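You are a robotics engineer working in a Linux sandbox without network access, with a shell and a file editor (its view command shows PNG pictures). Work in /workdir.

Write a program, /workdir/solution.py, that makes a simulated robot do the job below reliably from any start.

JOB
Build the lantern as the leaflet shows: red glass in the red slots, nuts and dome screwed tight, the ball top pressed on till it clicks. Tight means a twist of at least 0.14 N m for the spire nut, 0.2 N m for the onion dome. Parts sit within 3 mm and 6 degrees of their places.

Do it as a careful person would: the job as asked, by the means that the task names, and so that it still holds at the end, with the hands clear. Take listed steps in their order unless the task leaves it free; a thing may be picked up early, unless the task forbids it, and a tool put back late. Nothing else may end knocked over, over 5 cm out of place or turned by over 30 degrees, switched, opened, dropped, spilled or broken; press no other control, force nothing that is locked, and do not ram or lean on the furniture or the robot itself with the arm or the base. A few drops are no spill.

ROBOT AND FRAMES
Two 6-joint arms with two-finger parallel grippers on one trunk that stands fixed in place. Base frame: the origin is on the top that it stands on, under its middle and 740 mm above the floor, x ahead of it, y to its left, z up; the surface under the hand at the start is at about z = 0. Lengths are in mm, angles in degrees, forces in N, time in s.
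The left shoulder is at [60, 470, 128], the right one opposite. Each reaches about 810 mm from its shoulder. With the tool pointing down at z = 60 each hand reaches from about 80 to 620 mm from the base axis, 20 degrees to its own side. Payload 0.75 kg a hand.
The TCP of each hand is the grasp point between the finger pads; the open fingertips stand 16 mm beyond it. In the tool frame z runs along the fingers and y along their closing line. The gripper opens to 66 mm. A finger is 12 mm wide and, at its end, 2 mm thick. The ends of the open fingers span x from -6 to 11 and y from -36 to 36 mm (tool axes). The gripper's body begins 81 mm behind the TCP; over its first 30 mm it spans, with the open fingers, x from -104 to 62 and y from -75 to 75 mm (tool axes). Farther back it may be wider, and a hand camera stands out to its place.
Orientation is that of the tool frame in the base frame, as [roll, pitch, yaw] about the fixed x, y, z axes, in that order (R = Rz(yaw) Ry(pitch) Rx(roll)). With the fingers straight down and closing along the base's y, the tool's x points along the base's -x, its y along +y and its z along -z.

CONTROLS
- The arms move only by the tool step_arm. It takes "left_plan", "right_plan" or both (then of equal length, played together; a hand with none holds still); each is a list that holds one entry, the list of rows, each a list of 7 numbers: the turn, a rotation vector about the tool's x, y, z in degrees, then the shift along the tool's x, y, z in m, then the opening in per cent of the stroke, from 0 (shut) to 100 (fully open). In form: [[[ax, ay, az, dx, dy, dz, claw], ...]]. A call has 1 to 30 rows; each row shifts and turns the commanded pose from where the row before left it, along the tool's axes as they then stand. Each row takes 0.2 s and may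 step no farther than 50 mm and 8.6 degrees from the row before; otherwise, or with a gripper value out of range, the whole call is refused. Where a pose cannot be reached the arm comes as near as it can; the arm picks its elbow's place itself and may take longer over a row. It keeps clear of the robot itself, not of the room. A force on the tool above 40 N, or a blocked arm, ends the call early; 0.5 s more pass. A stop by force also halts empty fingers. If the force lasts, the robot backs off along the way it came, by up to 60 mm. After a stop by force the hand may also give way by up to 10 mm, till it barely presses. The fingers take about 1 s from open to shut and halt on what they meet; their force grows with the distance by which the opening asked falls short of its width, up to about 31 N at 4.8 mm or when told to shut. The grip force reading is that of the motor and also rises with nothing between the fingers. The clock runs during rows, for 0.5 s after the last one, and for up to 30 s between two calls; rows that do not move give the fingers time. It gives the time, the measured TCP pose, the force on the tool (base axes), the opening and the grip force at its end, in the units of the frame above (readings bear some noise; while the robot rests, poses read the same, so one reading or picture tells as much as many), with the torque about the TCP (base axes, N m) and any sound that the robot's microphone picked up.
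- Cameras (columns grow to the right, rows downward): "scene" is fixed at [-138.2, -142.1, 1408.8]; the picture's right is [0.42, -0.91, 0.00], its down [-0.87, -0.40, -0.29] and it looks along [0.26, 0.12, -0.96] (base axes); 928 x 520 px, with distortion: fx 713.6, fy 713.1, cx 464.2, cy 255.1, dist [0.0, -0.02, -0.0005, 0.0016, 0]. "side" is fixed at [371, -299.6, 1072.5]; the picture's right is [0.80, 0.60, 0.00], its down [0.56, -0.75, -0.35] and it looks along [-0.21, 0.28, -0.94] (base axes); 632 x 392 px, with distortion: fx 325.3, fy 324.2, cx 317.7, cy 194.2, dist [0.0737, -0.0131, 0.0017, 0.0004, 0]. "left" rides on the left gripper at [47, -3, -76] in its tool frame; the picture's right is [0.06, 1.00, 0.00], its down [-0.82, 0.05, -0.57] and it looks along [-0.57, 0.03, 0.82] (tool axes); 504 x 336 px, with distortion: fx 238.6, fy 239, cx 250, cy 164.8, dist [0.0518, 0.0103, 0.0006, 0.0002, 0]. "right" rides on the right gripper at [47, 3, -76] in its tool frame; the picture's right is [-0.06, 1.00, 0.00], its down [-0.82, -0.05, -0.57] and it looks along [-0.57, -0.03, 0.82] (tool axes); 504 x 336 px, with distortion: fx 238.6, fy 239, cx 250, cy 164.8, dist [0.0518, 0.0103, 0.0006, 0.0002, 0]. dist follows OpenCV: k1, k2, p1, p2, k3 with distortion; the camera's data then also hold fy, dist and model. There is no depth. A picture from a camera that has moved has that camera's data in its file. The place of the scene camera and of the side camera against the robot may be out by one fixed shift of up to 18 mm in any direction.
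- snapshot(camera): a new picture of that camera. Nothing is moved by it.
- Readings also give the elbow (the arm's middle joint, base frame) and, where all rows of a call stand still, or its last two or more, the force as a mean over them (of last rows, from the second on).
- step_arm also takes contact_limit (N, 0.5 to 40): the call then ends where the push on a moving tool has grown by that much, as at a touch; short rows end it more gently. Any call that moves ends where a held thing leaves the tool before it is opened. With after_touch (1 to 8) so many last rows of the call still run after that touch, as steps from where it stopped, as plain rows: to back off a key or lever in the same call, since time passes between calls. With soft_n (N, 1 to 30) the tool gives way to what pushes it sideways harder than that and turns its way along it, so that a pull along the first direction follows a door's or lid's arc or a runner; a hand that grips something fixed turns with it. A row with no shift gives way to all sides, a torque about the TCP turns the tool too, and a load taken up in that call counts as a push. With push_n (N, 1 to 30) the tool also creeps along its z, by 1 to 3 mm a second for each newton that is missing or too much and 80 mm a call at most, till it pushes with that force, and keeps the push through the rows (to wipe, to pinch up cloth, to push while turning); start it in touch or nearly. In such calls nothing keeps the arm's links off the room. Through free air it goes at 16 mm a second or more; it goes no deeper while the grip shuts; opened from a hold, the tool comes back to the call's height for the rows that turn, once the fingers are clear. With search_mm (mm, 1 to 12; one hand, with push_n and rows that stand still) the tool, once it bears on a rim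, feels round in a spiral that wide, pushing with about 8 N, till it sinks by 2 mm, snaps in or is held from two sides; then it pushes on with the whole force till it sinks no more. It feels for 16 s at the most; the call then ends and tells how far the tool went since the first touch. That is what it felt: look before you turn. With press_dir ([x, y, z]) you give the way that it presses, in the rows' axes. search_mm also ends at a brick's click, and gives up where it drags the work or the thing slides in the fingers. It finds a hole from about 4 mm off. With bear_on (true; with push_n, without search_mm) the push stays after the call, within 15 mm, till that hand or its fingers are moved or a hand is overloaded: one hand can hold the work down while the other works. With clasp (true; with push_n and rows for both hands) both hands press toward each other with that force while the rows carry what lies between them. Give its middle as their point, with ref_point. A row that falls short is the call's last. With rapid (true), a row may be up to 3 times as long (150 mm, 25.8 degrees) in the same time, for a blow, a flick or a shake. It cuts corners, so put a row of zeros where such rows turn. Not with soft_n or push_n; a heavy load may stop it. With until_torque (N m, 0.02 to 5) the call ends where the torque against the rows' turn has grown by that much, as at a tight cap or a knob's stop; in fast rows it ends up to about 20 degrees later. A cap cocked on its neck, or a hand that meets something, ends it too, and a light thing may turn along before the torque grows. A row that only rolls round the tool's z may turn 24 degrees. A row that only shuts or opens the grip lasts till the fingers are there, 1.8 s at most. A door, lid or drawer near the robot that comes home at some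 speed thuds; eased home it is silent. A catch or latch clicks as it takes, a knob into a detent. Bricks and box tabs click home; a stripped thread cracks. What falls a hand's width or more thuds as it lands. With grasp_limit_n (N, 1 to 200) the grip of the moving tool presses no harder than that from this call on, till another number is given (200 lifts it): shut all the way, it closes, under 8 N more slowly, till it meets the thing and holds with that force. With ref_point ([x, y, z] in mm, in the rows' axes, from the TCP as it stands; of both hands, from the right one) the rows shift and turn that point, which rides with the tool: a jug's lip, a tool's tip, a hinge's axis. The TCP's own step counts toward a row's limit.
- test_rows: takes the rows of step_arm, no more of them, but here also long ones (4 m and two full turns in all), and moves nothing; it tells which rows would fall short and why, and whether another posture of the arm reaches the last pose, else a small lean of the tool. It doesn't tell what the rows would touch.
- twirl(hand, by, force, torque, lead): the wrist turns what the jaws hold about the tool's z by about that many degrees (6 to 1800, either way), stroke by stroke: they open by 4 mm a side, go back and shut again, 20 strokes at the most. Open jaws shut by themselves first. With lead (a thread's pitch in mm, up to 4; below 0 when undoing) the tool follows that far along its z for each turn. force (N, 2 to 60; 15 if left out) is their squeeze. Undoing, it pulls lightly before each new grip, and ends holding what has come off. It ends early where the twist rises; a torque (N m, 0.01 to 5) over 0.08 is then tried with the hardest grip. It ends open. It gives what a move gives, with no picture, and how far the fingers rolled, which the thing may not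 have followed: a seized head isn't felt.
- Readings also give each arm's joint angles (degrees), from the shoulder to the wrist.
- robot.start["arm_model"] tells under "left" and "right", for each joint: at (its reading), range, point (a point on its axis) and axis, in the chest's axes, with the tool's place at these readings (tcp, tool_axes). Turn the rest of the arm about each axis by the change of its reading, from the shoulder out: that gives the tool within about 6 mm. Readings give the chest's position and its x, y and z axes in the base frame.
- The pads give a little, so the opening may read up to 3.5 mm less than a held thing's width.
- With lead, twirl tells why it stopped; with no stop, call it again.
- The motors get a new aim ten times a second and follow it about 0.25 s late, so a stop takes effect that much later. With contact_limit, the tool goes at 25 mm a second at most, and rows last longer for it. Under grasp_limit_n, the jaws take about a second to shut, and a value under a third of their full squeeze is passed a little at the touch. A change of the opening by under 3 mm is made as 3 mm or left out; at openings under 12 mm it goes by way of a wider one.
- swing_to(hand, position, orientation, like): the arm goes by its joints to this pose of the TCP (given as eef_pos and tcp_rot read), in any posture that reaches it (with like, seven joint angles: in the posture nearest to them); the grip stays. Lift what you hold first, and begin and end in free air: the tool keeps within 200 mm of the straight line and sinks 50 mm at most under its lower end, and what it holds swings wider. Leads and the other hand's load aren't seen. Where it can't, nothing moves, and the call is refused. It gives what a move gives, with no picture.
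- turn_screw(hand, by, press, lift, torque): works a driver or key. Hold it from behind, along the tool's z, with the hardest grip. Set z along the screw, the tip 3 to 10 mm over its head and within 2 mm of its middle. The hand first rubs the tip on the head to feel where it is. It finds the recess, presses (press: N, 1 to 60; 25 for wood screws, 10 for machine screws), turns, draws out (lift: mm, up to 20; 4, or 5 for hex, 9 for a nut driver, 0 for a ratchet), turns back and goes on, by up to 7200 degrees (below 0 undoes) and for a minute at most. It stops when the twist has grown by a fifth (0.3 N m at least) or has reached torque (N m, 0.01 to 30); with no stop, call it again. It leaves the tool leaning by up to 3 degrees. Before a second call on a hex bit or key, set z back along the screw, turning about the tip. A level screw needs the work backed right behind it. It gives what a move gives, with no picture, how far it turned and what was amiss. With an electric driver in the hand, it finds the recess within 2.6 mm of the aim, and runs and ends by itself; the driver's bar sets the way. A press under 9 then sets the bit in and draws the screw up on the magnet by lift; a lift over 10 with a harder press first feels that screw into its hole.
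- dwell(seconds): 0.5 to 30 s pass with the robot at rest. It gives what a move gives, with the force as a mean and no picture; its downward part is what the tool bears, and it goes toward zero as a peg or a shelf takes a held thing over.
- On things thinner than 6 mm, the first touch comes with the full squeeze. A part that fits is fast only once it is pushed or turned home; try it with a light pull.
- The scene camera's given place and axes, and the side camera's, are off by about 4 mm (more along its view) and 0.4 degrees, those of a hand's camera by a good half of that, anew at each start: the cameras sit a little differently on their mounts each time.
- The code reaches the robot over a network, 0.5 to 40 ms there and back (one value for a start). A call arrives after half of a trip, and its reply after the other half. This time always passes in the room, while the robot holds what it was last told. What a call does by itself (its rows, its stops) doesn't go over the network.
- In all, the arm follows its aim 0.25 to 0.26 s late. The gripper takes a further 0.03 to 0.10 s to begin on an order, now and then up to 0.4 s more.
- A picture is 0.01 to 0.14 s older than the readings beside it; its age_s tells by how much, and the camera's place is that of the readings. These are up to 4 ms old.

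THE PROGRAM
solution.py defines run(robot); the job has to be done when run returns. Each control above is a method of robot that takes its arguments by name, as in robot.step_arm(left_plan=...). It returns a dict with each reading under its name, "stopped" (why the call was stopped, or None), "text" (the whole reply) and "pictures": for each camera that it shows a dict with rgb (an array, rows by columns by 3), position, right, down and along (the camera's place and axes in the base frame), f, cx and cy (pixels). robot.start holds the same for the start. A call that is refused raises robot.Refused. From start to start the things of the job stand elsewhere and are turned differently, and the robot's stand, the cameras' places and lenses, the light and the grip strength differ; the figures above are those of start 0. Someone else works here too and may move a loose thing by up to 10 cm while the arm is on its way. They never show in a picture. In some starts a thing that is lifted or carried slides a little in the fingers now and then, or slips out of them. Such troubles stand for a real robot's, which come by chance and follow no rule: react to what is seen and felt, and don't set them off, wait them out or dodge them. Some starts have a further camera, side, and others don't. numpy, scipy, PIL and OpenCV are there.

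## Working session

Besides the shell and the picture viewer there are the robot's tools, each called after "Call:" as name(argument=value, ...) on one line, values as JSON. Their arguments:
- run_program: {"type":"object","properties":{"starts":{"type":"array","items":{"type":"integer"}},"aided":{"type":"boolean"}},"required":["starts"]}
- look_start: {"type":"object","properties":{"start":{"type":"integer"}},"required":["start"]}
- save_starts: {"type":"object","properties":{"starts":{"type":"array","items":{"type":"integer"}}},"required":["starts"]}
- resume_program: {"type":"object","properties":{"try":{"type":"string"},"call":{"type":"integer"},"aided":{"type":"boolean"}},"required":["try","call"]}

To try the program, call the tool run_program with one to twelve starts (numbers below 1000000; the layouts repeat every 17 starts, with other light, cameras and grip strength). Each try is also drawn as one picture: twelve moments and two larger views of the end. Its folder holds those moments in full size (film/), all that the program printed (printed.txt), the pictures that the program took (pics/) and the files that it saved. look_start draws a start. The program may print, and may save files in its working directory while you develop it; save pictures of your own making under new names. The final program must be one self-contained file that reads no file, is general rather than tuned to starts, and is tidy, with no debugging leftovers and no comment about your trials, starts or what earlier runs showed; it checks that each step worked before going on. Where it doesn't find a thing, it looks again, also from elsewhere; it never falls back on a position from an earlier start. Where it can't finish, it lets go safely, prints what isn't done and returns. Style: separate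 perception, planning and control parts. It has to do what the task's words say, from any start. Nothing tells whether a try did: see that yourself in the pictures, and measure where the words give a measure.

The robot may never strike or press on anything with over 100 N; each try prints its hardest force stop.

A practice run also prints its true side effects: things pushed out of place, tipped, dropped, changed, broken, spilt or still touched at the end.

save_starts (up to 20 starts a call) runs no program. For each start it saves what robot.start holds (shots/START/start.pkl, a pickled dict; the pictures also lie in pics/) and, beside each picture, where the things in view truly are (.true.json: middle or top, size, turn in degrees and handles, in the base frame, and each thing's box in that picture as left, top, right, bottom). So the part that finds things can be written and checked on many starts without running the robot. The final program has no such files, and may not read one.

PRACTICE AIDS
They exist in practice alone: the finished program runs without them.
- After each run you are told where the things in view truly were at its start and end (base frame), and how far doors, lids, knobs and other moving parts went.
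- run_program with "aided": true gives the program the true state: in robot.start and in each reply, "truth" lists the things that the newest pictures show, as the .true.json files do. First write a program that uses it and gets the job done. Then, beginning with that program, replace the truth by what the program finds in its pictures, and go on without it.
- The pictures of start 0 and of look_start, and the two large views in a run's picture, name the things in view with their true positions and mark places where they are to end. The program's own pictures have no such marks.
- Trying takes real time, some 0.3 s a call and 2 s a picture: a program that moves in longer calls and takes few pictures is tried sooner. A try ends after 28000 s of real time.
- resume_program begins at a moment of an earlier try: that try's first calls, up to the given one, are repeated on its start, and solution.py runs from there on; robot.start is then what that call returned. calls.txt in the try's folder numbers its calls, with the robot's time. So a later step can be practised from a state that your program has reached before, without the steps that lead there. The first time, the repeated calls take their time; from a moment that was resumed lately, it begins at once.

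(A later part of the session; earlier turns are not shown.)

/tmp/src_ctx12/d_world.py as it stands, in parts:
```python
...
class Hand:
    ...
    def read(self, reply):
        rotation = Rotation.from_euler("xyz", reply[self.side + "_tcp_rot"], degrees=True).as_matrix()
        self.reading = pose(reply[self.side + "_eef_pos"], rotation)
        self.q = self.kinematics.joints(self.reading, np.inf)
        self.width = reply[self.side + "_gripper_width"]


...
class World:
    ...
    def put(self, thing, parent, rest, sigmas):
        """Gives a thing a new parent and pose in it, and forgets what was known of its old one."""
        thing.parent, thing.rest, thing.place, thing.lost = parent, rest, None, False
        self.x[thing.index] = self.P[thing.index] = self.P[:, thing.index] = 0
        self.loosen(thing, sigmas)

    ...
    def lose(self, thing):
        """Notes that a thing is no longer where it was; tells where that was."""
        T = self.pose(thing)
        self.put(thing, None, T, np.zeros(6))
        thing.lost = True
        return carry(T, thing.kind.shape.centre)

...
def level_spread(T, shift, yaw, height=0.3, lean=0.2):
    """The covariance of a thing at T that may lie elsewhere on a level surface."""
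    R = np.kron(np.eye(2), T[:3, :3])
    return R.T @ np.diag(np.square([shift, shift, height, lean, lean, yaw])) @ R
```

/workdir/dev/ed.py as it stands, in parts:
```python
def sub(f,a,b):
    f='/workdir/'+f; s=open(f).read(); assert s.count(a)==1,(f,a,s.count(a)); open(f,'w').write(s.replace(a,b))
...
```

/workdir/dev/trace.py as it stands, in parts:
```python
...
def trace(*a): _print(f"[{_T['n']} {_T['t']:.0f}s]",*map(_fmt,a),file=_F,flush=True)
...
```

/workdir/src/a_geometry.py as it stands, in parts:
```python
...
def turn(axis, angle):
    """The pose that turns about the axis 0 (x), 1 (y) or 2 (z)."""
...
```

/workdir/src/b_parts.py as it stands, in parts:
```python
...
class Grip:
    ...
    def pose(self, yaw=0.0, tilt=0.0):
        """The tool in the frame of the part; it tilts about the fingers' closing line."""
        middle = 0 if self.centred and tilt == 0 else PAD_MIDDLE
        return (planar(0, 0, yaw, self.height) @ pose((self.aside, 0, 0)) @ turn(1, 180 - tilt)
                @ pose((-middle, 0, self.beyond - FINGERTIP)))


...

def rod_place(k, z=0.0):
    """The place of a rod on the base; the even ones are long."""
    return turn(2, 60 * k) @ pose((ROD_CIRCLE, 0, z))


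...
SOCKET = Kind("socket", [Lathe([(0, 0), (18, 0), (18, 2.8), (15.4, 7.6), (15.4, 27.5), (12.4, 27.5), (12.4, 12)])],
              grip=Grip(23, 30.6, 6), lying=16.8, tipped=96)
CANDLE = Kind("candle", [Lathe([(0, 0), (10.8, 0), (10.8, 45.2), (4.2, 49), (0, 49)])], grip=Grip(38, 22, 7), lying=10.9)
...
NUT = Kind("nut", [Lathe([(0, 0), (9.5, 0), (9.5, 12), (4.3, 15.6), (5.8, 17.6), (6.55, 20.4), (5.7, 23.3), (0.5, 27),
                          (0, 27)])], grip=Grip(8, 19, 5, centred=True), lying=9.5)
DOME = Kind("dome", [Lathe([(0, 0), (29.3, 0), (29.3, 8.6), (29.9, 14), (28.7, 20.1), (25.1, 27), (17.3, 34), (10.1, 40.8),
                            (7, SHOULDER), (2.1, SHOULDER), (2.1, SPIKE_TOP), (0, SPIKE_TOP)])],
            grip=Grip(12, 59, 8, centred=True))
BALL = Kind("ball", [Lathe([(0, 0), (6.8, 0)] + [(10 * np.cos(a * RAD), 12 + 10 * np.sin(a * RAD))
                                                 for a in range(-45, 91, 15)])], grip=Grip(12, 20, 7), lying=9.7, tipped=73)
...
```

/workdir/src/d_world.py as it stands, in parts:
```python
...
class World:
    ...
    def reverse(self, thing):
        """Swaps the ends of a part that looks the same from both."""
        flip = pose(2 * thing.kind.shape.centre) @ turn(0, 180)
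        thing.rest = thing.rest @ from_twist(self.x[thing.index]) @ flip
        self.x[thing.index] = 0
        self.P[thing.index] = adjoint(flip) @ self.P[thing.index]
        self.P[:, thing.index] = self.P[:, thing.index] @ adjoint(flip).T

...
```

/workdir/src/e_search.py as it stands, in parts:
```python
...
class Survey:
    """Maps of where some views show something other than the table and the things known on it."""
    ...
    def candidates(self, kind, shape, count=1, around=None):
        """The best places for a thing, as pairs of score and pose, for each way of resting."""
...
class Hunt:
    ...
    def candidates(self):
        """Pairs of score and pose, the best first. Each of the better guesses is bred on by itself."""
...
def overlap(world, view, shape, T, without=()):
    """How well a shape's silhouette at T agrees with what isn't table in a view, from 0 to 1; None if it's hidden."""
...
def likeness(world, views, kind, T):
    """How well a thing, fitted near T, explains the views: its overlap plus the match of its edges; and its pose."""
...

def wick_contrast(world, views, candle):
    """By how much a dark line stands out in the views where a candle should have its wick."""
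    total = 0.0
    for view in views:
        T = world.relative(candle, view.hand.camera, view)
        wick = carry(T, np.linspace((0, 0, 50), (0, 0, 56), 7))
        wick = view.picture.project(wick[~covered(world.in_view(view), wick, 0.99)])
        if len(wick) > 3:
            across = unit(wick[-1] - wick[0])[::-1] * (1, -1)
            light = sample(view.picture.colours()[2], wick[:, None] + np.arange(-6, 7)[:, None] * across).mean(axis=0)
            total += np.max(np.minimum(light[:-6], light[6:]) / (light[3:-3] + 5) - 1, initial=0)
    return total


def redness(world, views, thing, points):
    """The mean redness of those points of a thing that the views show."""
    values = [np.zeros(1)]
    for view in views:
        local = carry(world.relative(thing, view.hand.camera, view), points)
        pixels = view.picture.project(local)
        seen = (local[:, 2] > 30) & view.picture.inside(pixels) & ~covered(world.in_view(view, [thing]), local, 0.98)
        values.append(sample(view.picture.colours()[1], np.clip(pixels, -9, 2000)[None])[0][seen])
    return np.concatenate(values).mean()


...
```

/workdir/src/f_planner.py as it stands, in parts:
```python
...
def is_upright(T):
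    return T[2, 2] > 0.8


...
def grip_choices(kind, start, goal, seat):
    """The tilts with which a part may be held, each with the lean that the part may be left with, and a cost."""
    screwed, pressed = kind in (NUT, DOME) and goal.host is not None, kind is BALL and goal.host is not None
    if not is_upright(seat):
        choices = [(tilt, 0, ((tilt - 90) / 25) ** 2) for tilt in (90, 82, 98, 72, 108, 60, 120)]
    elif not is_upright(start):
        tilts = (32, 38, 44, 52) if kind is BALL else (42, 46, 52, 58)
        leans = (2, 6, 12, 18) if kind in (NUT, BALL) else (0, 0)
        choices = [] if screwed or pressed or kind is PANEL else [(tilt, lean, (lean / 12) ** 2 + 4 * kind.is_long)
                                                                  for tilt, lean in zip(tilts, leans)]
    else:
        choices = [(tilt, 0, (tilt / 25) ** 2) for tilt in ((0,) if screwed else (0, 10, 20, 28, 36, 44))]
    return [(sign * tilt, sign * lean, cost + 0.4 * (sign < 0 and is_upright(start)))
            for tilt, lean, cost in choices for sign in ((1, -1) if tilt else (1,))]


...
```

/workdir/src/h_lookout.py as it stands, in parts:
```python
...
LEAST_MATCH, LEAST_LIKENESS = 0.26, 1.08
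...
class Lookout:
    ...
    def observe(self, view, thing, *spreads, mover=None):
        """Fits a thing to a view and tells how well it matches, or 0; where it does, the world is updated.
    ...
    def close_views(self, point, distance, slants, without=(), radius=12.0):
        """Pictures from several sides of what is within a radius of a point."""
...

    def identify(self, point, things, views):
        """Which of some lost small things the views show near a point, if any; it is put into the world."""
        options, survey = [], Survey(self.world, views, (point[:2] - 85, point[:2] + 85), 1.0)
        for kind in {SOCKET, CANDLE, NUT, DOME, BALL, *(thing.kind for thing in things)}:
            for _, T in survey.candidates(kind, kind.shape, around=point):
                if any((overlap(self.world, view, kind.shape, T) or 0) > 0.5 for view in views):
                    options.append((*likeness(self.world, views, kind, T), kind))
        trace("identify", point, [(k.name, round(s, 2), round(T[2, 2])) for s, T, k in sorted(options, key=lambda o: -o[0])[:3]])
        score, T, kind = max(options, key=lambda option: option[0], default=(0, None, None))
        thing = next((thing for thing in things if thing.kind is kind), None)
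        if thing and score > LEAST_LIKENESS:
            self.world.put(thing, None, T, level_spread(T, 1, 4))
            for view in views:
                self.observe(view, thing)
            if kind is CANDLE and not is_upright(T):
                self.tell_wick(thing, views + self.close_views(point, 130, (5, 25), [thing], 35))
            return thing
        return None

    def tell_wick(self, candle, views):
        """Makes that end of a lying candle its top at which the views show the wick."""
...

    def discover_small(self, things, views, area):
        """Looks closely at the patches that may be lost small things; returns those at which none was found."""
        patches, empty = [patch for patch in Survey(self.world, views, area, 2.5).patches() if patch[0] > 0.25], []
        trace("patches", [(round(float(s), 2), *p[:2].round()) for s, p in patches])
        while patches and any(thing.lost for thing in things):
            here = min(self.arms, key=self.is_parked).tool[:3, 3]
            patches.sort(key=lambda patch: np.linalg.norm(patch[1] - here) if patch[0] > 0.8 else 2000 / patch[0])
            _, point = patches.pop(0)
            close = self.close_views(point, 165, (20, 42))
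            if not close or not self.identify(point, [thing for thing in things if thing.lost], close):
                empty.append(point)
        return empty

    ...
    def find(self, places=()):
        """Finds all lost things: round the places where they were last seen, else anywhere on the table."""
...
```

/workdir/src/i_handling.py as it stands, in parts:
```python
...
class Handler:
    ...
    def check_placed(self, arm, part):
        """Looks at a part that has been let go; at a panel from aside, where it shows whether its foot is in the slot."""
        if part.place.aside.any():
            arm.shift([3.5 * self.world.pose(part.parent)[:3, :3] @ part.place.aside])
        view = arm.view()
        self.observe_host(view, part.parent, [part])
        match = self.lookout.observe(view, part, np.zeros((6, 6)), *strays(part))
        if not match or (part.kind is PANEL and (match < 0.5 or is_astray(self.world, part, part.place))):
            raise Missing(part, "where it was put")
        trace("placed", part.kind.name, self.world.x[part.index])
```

```bash
cd /workdir && export OMP_NUM_THREADS=1 OPENBLAS_NUM_THREADS=1 && python3 - <<'E'
exec(open('/workdir/dev/ed.py').read())
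sub('src/f_planner.py','(32, 38, 44, 52) if kind is BALL','(32, 38, 44) if kind is BALL')
s=open('src/e_search.py').read()
a=s.index('def wick_contrast'); b=s.index('def redness')
s=s[:a]+'''def guesses_near(world, views, point, kinds):
    """What the views may show near a point, as triples of likeness, pose and kind, the best first."""
    guesses, survey = [], Survey(world, views, (point[:2] - 85, point[:2] + 85), 1.0)
    for kind in kinds:
        poses = [T for _, T in survey.candidates(kind, kind.shape, around=point)]
        poses += [T @ end_for_end(kind) for T in poses if kind is CANDLE and not is_upright(T)]
        guesses += [(*likeness(world, views, kind, T), kind) for T in poses
                    if any((overlap(world, view, kind.shape, T) or 0) > 0.5 for view in views)]
    trace("identify", point, [(k.name, round(s, 2), round(T[2, 2])) for s, T, k in sorted(guesses, key=lambda o: -o[0])[:3]])
    return sorted(guesses, key=lambda guess: -guess[0])


'''+s[b:]
open('src/e_search.py','w').write(s)
s=open('src/h_lookout.py').read()
a=s.index('    def identify'); b=s.index('    def discover_small')
s=s[:a]+'''    def identify(self, point, things, views):
        """Which of some lost small things the views show near a point, if any; it is put into the world.

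        Where two guesses are nearly as good, more views decide.
        """
        kinds = {SOCKET, CANDLE, NUT, DOME, BALL, *(thing.kind for thing in things)}
        guesses = guesses_near(self.world, views, point, kinds)
        if len(guesses) > 1 and LEAST_LIKENESS < guesses[0][0] < guesses[1][0] + 0.12:
            views = views + self.close_views(point, 165, (52, 52, 5), radius=25)
            guesses = guesses_near(self.world, views, point, kinds)
        score, T, kind = guesses[0] if guesses else (0, None, None)
        thing = next((thing for thing in things if thing.kind is kind), None)
        if not thing or score < LEAST_LIKENESS:
            return None
        self.world.put(thing, None, T, level_spread(T, 1, 4))
        for view in views:
            self.observe(view, thing)
        return thing

'''+s[b:]
open('src/h_lookout.py','w').write(s)
sub('src/d_world.py','flip = pose(2 * thing.kind.shape.centre) @ turn(0, 180)','flip = end_for_end(thing.kind)')
sub('src/b_parts.py','def rod_place(k','''def end_for_end(kind):
    return pose(2 * kind.shape.centre) @ turn(0, 180)


def rod_place(k''')
sub('src/i_handling.py','''        trace("placed", part''','''        if part.kind is BALL:
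            self.lookout.find([self.world.lose(part)])
        trace("placed", part''')
E
grep -n "def lose" -A10 src/d_world.py; cat src/j_fastening.py
```

```text
166:    def lose(self, thing):
167-        """Notes that a thing is no longer where it was; tells where that was."""
168-        T = self.pose(thing)
169-        self.put(thing, None, T, np.zeros(6))
170-        thing.lost = True
171-        return carry(T, thing.kind.shape.centre)
172-
173-    def loosen(self, thing, sigmas):
174-        """Allows for a thing having moved by about this twist."""
175-        sigmas = np.asarray(sigmas, float)
176-        self.P[np.ix_(thing.index, thing.index)] += np.diag(sigmas ** 2) if sigmas.ndim == 1 else sigmas

# ======================================================================================
# Skills: fastening
# ======================================================================================

STROKE = 165.0


class Thread:
    """How a part is screwed on.

    stride: the turn between two checks of the twist near the seat. step: the turn between them when tightening.
    tight: the twist reading, in N m, that counts as tight, with a margin. plenty: the one at which tightening ends.
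    aside: how far off the tool's axis the part is taken for tightening, as it creeps along the pads.
    """

    def __init__(self, stride, step, tight, plenty, aside):
        self.stride, self.step, self.tight, self.plenty, self.aside = stride, step, tight, plenty, aside


THREADS = {NUT: Thread(46, 8, 0.16, 0.24, 2.8), DOME: Thread(18, 4, 0.23, 0.33, 2.0)}


class Fastener:
    """Screws and presses parts home that sit at the start of their threads or pegs."""

    def __init__(self, handler):
        self.handler, self.lookout, self.world = handler, handler.lookout, handler.world

    def measure(self, arm, part):
        """The height of a part over its seat."""
        view = arm.view()
        self.handler.observe_host(view, part.parent, [part])
        if not self.lookout.observe(view, part, np.diag([0.1, 0.1, 1.0, 0.1, 0.1, 0]) ** 2):
            raise Missing(part, "on the lantern")
        return (self.world.pose(part) - part.place.pose(self.world))[2, 3]

    def over(self, arm, part):
        """The upright tool pose that grips a part with the wrist turned as it is."""
        x, y, z = self.world.pose(part)[:3, 3]
        return planar(x, y, heading(-arm.tool[:, 0]), z) @ part.grip.pose()

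    def regrip(self, arm, part, roll, aside=0.3):
        """Lets go, turns the wrist back and takes the part anew, with its axis this far off the tool's."""
        arm.release(part.grip)
        arm.roll(roll)
        height = self.measure(arm, part)
        arm.settle(self.over(arm, part) @ pose((-aside, 0, 0)), np.array([0, 0, 10.0]), [0.5], (1.0, 2.0, 3.0))
        arm.grip(0)
        self.handler.check_width(arm, part)
        trace("regrip", height, self.world.relative(part, arm.hand)[:3, 3])
        return height

    def run_down(self, arm, stride):
        """One stroke; tells whether it ended at a rising twist."""
        twists = []
        for angle in np.arange(STROKE, arm.hand.q[5] + 5, -stride)[::-1]:
            arm.roll(angle)
            twists.append(arm.twist)
            if arm.twist > 0.12:
                break
        trace("run", np.array(twists), arm.hand.width)
        return max(twists, default=0) > 0.12

    def tighten(self, arm, thread):
        """Turns on in small steps, till the twist is plenty or the pads slip; tells the twist that was reached."""
        twists, axis = [], pose((thread.aside, 0, 0))
        arm.relax()
        arm.play(arm.led([arm.goal]))
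        while len(twists) * thread.step < 64 and sum(twist > thread.plenty for twist in twists) < 2:
            arm.play([arm.command @ axis @ turn(2, thread.step) @ inverse(axis)])
            twists.append(arm.twist)
        trace("tighten", np.array(twists), arm.hand.width)
        return max(np.mean(twists[k:k + 3]) for k in range(max(len(twists) - 2, 1)))

    def screw(self, arm, part):
        """Screws a part down and tightens it; where the twist has little to spare, it does so up to three times."""
        thread, twists = THREADS[part.kind], []
        self.run_down(arm, thread.stride)
        for _ in range(16):
            height = self.regrip(arm, part, -STROKE)
            if self.run_down(arm, 165 if part.kind is NUT and height > 1.5 else thread.stride):
                self.regrip(arm, part, -30.0, thread.aside)
                twists.append(self.tighten(arm, thread))
                if max(twists) > thread.tight * (1.25 if len(twists) < 3 else 1):
                    return
                if len(twists) == 5:
                    break
        raise Failure(f"the {part.kind.name} doesn't get tight")

    @staticmethod
    def push_till_click(arm, forces):
        for force in [*forces, None]:
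            if "snap" in arm.sounds or "click" in arm.sounds:
                return True
            if force:
                arm.push(force)
                trace("push", force, arm.sounds, arm.hand.width)
        return False

    def on_top(self, arm, ball):
        """The tool pose with the fingertips on the ball's top; it leans about the ball's middle as far as the reach needs."""
        space, middle = Space(self.world, arm.hand, 0), carry(self.world.pose(ball), (0, 0, ball.grip.height))
        across = np.cross(unit((arm.kinematics.shoulder - middle) * (1, 1, 0)), DOWN)
        poses = [pose(middle) @ from_twist(np.r_[0, 0, 0, lean * across]) @ pose(-middle) @ lifted(self.over(arm, ball), 17.5)
                 for lean in range(0, 36, 5)]
        return next((T for T in poses if space.joints(lifted(T, 22)) is not None), poses[-1])

    def press(self, arm, ball):
        """Presses the ball till it clicks: held at first, then with the fingertips on its top."""
        if self.handler.holds(arm, ball.grip):
            if self.push_till_click(arm, (13, 16)):
                return
            self.handler.let_go(arm, ball)
        self.measure(arm, ball)
        arm.grip(12.5)
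        arm.settle(self.on_top(arm, ball), np.array([0, 0, FINGERTIP]), (18, 10.5, 4.5, 0), (0.8, 2.0, 3.0))
        clicked = self.push_till_click(arm, (16, 20, 25))
        arm.rise(10)
        if not clicked:
            raise Failure(f"the {ball.kind.name} doesn't click")

    def fasten(self, arm, part, move):
        self.lookout.use(arm)
        if not self.handler.holds(arm, part.grip):
            arm.travel(lifted(self.world.pose(part) @ move.hold, HOVER), part.grip.opening)
            if part.kind is not BALL:
                self.regrip(arm, part, arm.hand.q[5])
        (self.press if part.kind is BALL else self.screw)(arm, part)
        self.handler.let_go(arm, part)
```

```bash
cd /workdir && sed -i 's/^_KINDS=.*/_KINDS=[BALL,CANDLE]*3/' dev/tiptest.py && python3 dev/build.py src/z_job.py dev/state.py dev/trace.py dev/tiptest.py && python3 dev/names.py
```

```text
unused ['finger_solids', 'load_job']
unused methods []
```

Call:
run_program(starts=[14,11], aided=true)

```text
start 14: the program ran to its end; ended at 917 s after 568 calls; force stops 0; side effects: none; picture: runs/035_start14/film.png
truly, at the start (base frame, mm): lantern base middle [269.0, -35.0, 63.0], turned -89.0 degrees; candle socket middle [524.0, -348.0, 14.0], turned 131.0 degrees; short candle middle [465.0, -115.0, 29.0], turned -127.0 degrees; lantern column middle [245.0, 392.0, 60.0], turned -97.0 degrees; pierced brass panel middle [438.0, 332.0, 59.0], turned -26.0 degrees; lantern column middle [239.0, 342.0, 60.0], turned -97.0 degrees; red glass panel middle [449.0, 183.0, 59.0], turned -26.0 degrees; lantern column middle [234.0, 292.0, 60.0], turned -97.0 degrees; pierced brass panel middle [442.0, 282.0, 59.0], turned -26.0 degrees; lantern column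 middle [228.0, 243.0, 60.0], turned -97.0 degrees; red glass panel middle [452.0, 133.0, 59.0], turned -26.0 degrees; lantern column middle [222.0, 193.0, 60.0], turned -97.0 degrees; pierced brass panel middle [445.0, 233.0, 59.0], turned -26.0 degrees; lantern column middle [216.0, 143.0, 60.0], turned -97.0 degrees; red glass panel middle [456.0, 83.0, 59.0], turned -26.0 degrees; lantern roof middle [270.0, -329.0, 14.0], turned 109.0 degrees
truly, at the end (base frame, mm): lantern base middle [269.0, -35.0, 63.0], turned -89.0 degrees; candle socket middle [524.0, -348.0, 14.0], turned 131.0 degrees; short candle middle [307.0, -186.0, 29.0], turned -79.0 degrees; lantern column middle [245.0, 392.0, 60.0], turned -97.0 degrees; pierced brass panel middle [438.0, 332.0, 59.0], turned -26.0 degrees; lantern column middle [239.0, 342.0, 60.0], turned -97.0 degrees; red glass panel middle [449.0, 183.0, 59.0], turned -26.0 degrees; lantern column middle [234.0, 292.0, 60.0], turned -97.0 degrees; pierced brass panel middle [442.0, 282.0, 59.0], turned -26.0 degrees; lantern column middle [228.0, 243.0, 60.0], turned -97.0 degrees; red glass panel middle [452.0, 133.0, 59.0], turned -26.0 degrees; lantern column middle [222.0, 193.0, 60.0], turned -97.0 degrees; pierced brass panel middle [445.0, 233.0, 59.0], turned -26.0 degrees; lantern column middle [216.0, 143.0, 60.0], turned -97.0 degrees; red glass panel middle [456.0, 83.0, 59.0], turned -26.0 degrees; lantern roof middle [270.0, -329.0, 14.0], turned 109.0 degrees
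troubles 2 | [567 910s] STOOD candle [ 305.16 -182.58   25.03] tilt 0.21 head 57.56 TRUE short candle [307.0, -18 | [568 917s] real 1039.15 cpu 146.12 MB 242

start 11: the program ran to its end; ended at 704 s after 438 calls; force stops 0; side effects: none; picture: runs/035_start11/film.png
truly, at the start (base frame, mm): lantern base middle [276.0, -49.0, 63.0], turned -82.0 degrees; candle socket middle [132.0, -223.0, 14.0], turned -175.0 degrees; short candle middle [436.0, -57.0, 29.0], turned 57.0 degrees; lantern column middle [181.0, 404.0, 60.0], turned -84.0 degrees; pierced brass panel middle [324.0, 408.0, 59.0], turned -31.0 degrees; lantern column middle [186.0, 354.0, 60.0], turned -84.0 degrees; red glass panel middle [322.0, 258.0, 59.0], turned -31.0 degrees; lantern column middle [191.0, 304.0, 60.0], turned -84.0 degrees; pierced brass panel middle [323.0, 358.0, 59.0], turned -31.0 degrees; lantern column middle [196.0, 254.0, 60.0], turned -84.0 degrees; red glass panel middle [322.0, 208.0, 59.0], turned -31.0 degrees; lantern column middle [201.0, 205.0, 60.0], turned -84.0 degrees; pierced brass panel middle [323.0, 308.0, 59.0], turned -31.0 degrees; lantern column middle [206.0, 155.0, 60.0], turned -84.0 degrees; red glass panel middle [321.0, 158.0, 59.0], turned -31.0 degrees; lantern roof middle [264.0, -408.0, 14.0], turned 56.0 degrees
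truly, at the end (base frame, mm): lantern base middle [276.0, -49.0, 63.0], turned -82.0 degrees; candle socket middle [132.0, -223.0, 14.0], turned -175.0 degrees; short candle middle [393.0, -322.0, 29.0], turned -78.0 degrees; lantern column middle [181.0, 404.0, 60.0], turned -84.0 degrees; pierced brass panel middle [324.0, 408.0, 59.0], turned -31.0 degrees; lantern column middle [186.0, 354.0, 60.0], turned -84.0 degrees; red glass panel middle [322.0, 258.0, 59.0], turned -31.0 degrees; lantern column middle [191.0, 304.0, 60.0], turned -84.0 degrees; pierced brass panel middle [323.0, 358.0, 59.0], turned -31.0 degrees; lantern column middle [196.0, 254.0, 60.0], turned -84.0 degrees; red glass panel middle [322.0, 208.0, 59.0], turned -31.0 degrees; lantern column middle [201.0, 205.0, 60.0], turned -84.0 degrees; pierced brass panel middle [323.0, 308.0, 59.0], turned -31.0 degrees; lantern column middle [206.0, 155.0, 60.0], turned -84.0 degrees; red glass panel middle [321.0, 158.0, 59.0], turned -31.0 degrees; lantern roof middle [264.0, -408.0, 14.0], turned 56.0 degrees
troubles 0 | [437 699s] STOOD candle [ 394.97 -318.63   24.93] tilt 0.40 head 77.72 TRUE short candle [393.0, -32 | [438 704s] real 811.18 cpu 110.44 MB 238
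```

```bash
cd /workdir && for s in 14 11; do echo == $s; awk '/DROPPED/{f=1} f' runs/035_start$s/trace.txt | grep "identify\|SEEN\|STOOD\|TROUBLE\|DROPPED\|\] move" | cut -c1-150; done
```

```text
== 14
[113 219s] DROPPED ball
[123 234s] identify [ 406.94 -248.27   10.  ] [('ball', (1.58), 0), ('ball', (1.23), 1), ('nut', (1.12), 1)]
[123 234s] SEEN ball [ 407.27 -249.51    9.41] tilt 72.87 head -120.87 
[123 234s] move ball right 6.51 tilt 38.00 grip 12 20 7 direct False [ 395.   -230.      1.05]
[153 278s] identify [ 396.56 -229.     10.  ] [('ball', (1.71), 1), ('ball', (1.43), 0), ('nut', (1.2), 1)]
[163 296s] identify [ 396.46 -229.22   10.  ] [('ball', (1.7), 1), ('ball', (1.43), 0), ('nut', (1.22), 1)]
[163 296s] STOOD ball [ 396.41 -229.27   10.89] tilt 0.06 head -103.44 
[175 317s] DROPPED candle
[185 333s] identify [ 306.02 -181.79   10.  ] [('candle', (1.78), 0), ('candle', (1.62), 0), ('ball', (0.99), 0)]
[185 333s] SEEN candle [ 304.66 -182.32   12.13] tilt 89.39 head 177.11 TRUE short candle [303.0, -185.0, 11.0] yaw 87.0 tilt 90 z [-4.0, 26.0]
[185 333s] move candle right 3.91 tilt 42.00 grip 38 22 7 direct True [ 320. -185.    0.]
[215 378s] identify [ 319.93 -184.28   10.  ] [('candle', (1.9), 1), ('ball', (0.95), 0), ('ball', (0.91), 1)]
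[215 378s] STOOD candle [ 319.12 -185.84   25.5 ] tilt 0.23 head 107.69 TRUE short candle [321.0, -188.0, 29.0] yaw 27.0 tilt 0 z [0.0, 57.0]
[227 398s] DROPPED ball
[237 412s] identify [ 423.84 -224.     10.  ] [('ball', (1.3), 0), ('ball', (1.29), 1), ('nut', (1.14), 1)]
[243 421s] identify [ 423.84 -224.     10.  ] [('ball', (1.34), 0), ('ball', (1.31), 1), ('nut', (1.11), 1)]
[243 421s] SEEN ball [ 424.75 -224.57    9.2 ] tilt 73.07 head 140.92 
[243 421s] move ball right 7.17 tilt 44.00 grip 12 20 7 direct False [ 410.   -245.      2.08]
[278 473s] identify [ 410.42 -250.18   10.  ] [('ball', (1.58), 0), ('ball', (1.29), 1), ('nut', (1.15), 1)]
[278 473s] move ball right 6.66 tilt 44.00 grip 12 20 7 direct False [ 410.   -260.      2.08]
[311 518s] identify [ 410.12 -260.32   10.  ] [('ball', (1.62), 1), ('ball', (1.43), 0), ('nut', (1.16), 1)]
[321 537s] identify [ 409.84 -260.17   10.  ] [('ball', (1.61), 1), ('ball', (1.41), 0), ('nut', (1.18), 1)]
[321 537s] STOOD ball [ 410.   -259.9    10.79] tilt 0.09 head -88.46 
[333 557s] DROPPED candle
[343 574s] identify [ 303.73 -187.58   10.  ] [('candle', (1.79), 0), ('candle', (1.65), 0), ('ball', (1.02), 0)]
[343 574s] SEEN candle [ 302.11 -188.73   11.72] tilt 89.52 head -160.60 TRUE short candle [301.0, -192.0, 11.0] yaw 109.0 tilt 90 z [-4.0, 26.0]
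[343 574s] move candle right 3.95 tilt 46.00 grip 38 22 7 direct True [ 320. -185.    0.]
[372 618s] identify [ 320.23 -184.07   10.  ] [('candle', (1.9), 1), ('ball', (0.94), 0), ('ball', (0.9), 1)]
[372 618s] STOOD candle [ 319.44 -186.19   25.45] tilt 0.28 head 118.06 TRUE short candle [321.0, -188.0, 29.0] yaw 152.0 tilt 0 z [0.0, 57.0]
[384 636s] DROPPED ball
[394 652s] identify [ 411.28 -245.87   10.  ] [('ball', (1.44), 0), ('ball', (1.24), 1), ('nut', (1.04), 1)]
[394 652s] SEEN ball [ 410.86 -245.28    9.38] tilt 73.06 head 92.71 
[394 652s] move ball right 5.74 tilt 38.00 grip 12 20 7 direct False [ 410.   -260.      1.05]
[396 658s] TROUBLE the ball is not where it was [ 410.86 -245.28    9.38] ['take', 'observe_loose'] 
[407 672s] identify [ 410.95 -245.19   10.  ] [('ball', (1.36), 0), ('ball', (1.29), 1), ('nut', (1.07), 0)]
[413 682s] identify [ 410.95 -245.19   10.  ] [('ball', (1.32), 0), ('ball', (1.25), 1), ('nut', (1.06), 1)]
[413 682s] move ball right 5.81 tilt 32.00 grip 12 20 7 direct False [ 410.   -260.      0.35]
[415 690s] TROUBLE the ball is not where it was [ 410.77 -244.95    9.28] ['take', 'observe_loose'] 
[426 706s] identify [ 411.66 -245.8    10.  ] [('ball', (1.55), 0), ('ball', (1.28), 1), ('nut', (1.14), 1)]
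[426 706s] move ball right 6.07 tilt 32.00 grip 12 20 7 direct False [ 410.   -260.      0.35]
[463 754s] identify [ 415.4  -254.73   10.  ] [('ball', (1.63), 0), ('ball', (1.36), 1), ('nut', (1.12), 1)]
[463 754s] move ball right 6.74 tilt 44.00 grip 12 20 7 direct False [ 410.   -260.      2.08]
[492 797s] identify [ 409.85 -259.04   10.  ] [('ball', (1.62), 1), ('ball', (1.4), 0), ('nut', (1.16), 1)]
[502 816s] identify [ 409.82 -258.9    10.  ] [('ball', (1.62), 1), ('ball', (1.47), 0), ('nut', (1.14), 1)]
[502 816s] STOOD ball [ 409.65 -259.     10.92] tilt 0.05 head -105.16 
[514 835s] DROPPED candle
[524 850s] identify [ 334.61 -193.1    10.  ] [('candle', (1.83), 0), ('candle', (1.76), 0), ('ball', (0.9), 1)]
[530 862s] identify [ 334.61 -193.1    10.  ] [('candle', (1.81), 0), ('candle', (1.72), 0), ('ball', (0.99), 0)]
[530 862s] SEEN candle [ 334.04 -194.7    12.2 ] tilt 89.26 head -28.26 TRUE short candle [339.0, -198.0, 11.0] yaw -118.0 tilt 90 z [-2.0, 24.0]
[530 862s] move candle right 3.68 tilt 46.00 grip 38 22 7 direct True [ 305. -185.    0.]
[567 910s] identify [ 304.83 -182.96   10.  ] [('candle', (1.87), 1), ('ball', (0.88), 0), ('ball', (0.87), 1)]
[567 910s] STOOD candle [ 305.16 -182.58   25.03] tilt 0.21 head 57.56 TRUE short candle [307.0, -186.0, 29.0] yaw -79.0 tilt 0 z [0.0, 57.0]
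== 11
[110 208s] DROPPED ball
[120 223s] identify [ 330.9  -223.83   10.  ] [('ball', (1.51), 1), ('ball', (1.39), 0), ('nut', (1.11), 1)]
[126 234s] identify [ 330.9  -223.83   10.  ] [('ball', (1.45), 1), ('ball', (1.2), 0), ('nut', (1.07), 1)]
[126 234s] SEEN ball [ 330.78 -223.97   10.34] tilt 0.00 head 127.15 
[136 253s] identify [ 330.62 -223.51   10.  ] [('ball', (1.5), 1), ('ball', (1.26), 0), ('nut', (1.16), 1)]
[136 253s] STOOD ball [ 330.98 -224.05   10.66] tilt 0.03 head -78.39 
[148 274s] DROPPED candle
[158 289s] identify [ 376.81 -303.98   10.  ] [('candle', (1.69), 0), ('candle', (1.57), 0), ('ball', (1.07), 0)]
[158 289s] SEEN candle [ 373.23 -304.02   11.54] tilt 89.79 head 178.68 TRUE short candle [370.0, -307.0, 11.0] yaw 88.0 tilt 90 z [-2.0, 24.0]
[158 289s] move candle right 3.34 tilt 46.00 grip 38 22 7 direct True [ 395. -305.    0.]
[187 327s] identify [ 394.77 -304.83   10.  ] [('candle', (1.81), 1), ('ball', (0.95), 1), ('socket', (0.95), 0)]
[187 327s] STOOD candle [ 394.26 -304.84   25.17] tilt 0.21 head 111.58 TRUE short candle [394.0, -308.0, 29.0] yaw -7.0 tilt 0 z [0.0, 57.0]
[200 346s] DROPPED ball
[210 360s] identify [ 342.17 -232.2    10.  ] [('ball', (1.35), 0), ('ball', (1.16), 1), ('nut', (1.02), 1)]
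[210 360s] SEEN ball [ 343.38 -233.05    9.28] tilt 73.03 head -5.69 
[210 360s] move ball right 8.97 tilt 44.00 grip 12 20 7 direct False [ 320.   -215.      2.08]
[243 404s] identify [ 318.3  -216.63   10.  ] [('ball', (1.67), 1), ('ball', (1.54), 0), ('nut', (1.16), 1)]
[253 421s] identify [ 317.64 -216.87   10.  ] [('ball', (1.68), 1), ('ball', (1.49), 0), ('nut', (1.21), 1)]
[253 421s] STOOD ball [ 318.82 -215.89   10.75] tilt 0.01 head 177.43 
[265 441s] DROPPED candle
[275 456s] identify [ 389.11 -323.8    10.  ] [('candle', (1.82), 0), ('candle', (1.72), 0), ('ball', (1.04), 0)]
[281 464s] identify [ 389.11 -323.8    10.  ] [('candle', (1.8), 0), ('candle', (1.7), 0), ('ball', (1.01), 0)]
[281 464s] SEEN candle [ 387.82 -324.3    12.03] tilt 89.29 head -114.24 TRUE short candle [386.0, -330.0, 11.0] yaw 156.0 tilt 90 z [-4.0, 26.0]
[281 464s] move candle right 3.83 tilt 46.00 grip 38 22 7 direct True [ 395. -305.    0.]
[314 510s] identify [ 394.61 -305.19   10.  ] [('candle', (1.82), 1), ('ball', (1.0), 0), ('ball', (0.91), 1)]
[314 510s] STOOD candle [ 394.7  -306.6    25.26] tilt 0.22 head -80.81 TRUE short candle [394.0, -309.0, 29.0] yaw -133.0 tilt 0 z [0.0, 57.0]
[326 531s] DROPPED ball
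[336 546s] identify [ 321.53 -221.62   10.  ] [('ball', (1.56), 0), ('ball', (1.38), 1), ('nut', (1.04), 1)]
[336 546s] SEEN ball [ 321.64 -222.36    8.78] tilt 73.12 head -84.23 
[336 546s] move ball right 6.12 tilt 38.00 grip 12 20 7 direct False [ 320.   -215.      1.05]
[366 588s] identify [ 319.11 -212.29   10.  ] [('ball', (1.65), 1), ('ball', (1.48), 0), ('nut', (1.13), 1)]
[376 605s] identify [ 318.68 -212.42   10.  ] [('ball', (1.67), 1), ('ball', (1.42), 0), ('nut', (1.2), 1)]
[376 605s] STOOD ball [ 319.45 -211.51   10.65] tilt 0.03 head 152.19 
[388 623s] DROPPED candle
[398 639s] identify [ 403.07 -291.75   10.  ] [('candle', (1.73), 0), ('candle', (1.62), 0), ('ball', (1.03), 0)]
[404 650s] identify [ 403.07 -291.75   10.  ] [('candle', (1.69), 0), ('candle', (1.59), 0), ('ball', (0.98), 0)]
[404 650s] SEEN candle [ 401.13 -292.37   11.92] tilt 89.65 head 57.29 TRUE short candle [403.0, -291.0, 11.0] yaw -33.0 tilt 90 z [-4.0, 26.0]
[404 650s] move candle right 4.32 tilt 46.00 grip 38 22 7 direct True [ 395. -320.    0.]
[437 699s] identify [ 393.91 -318.54   10.  ] [('candle', (1.86), 1), ('ball', (0.93), 1), ('ball', (0.86), 0)]
[437 699s] STOOD candle [ 394.97 -318.63   24.93] tilt 0.40 head 77.72 TRUE short candle [393.0, -322.0, 29.0] yaw -78.0 tilt 0 z [0.0, 57.0]
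```

```bash
cd /workdir && python3 dev/build.py src/z_job.py dev/state.py dev/trace.py && python3 dev/names.py; cp -r src /tmp/src_ctx14a; df -h /workdir | tail -1
```

```text
unused ['finger_solids', 'load_job']
unused methods []
/dev/vda        252G  7.9G   74G  10% /
```

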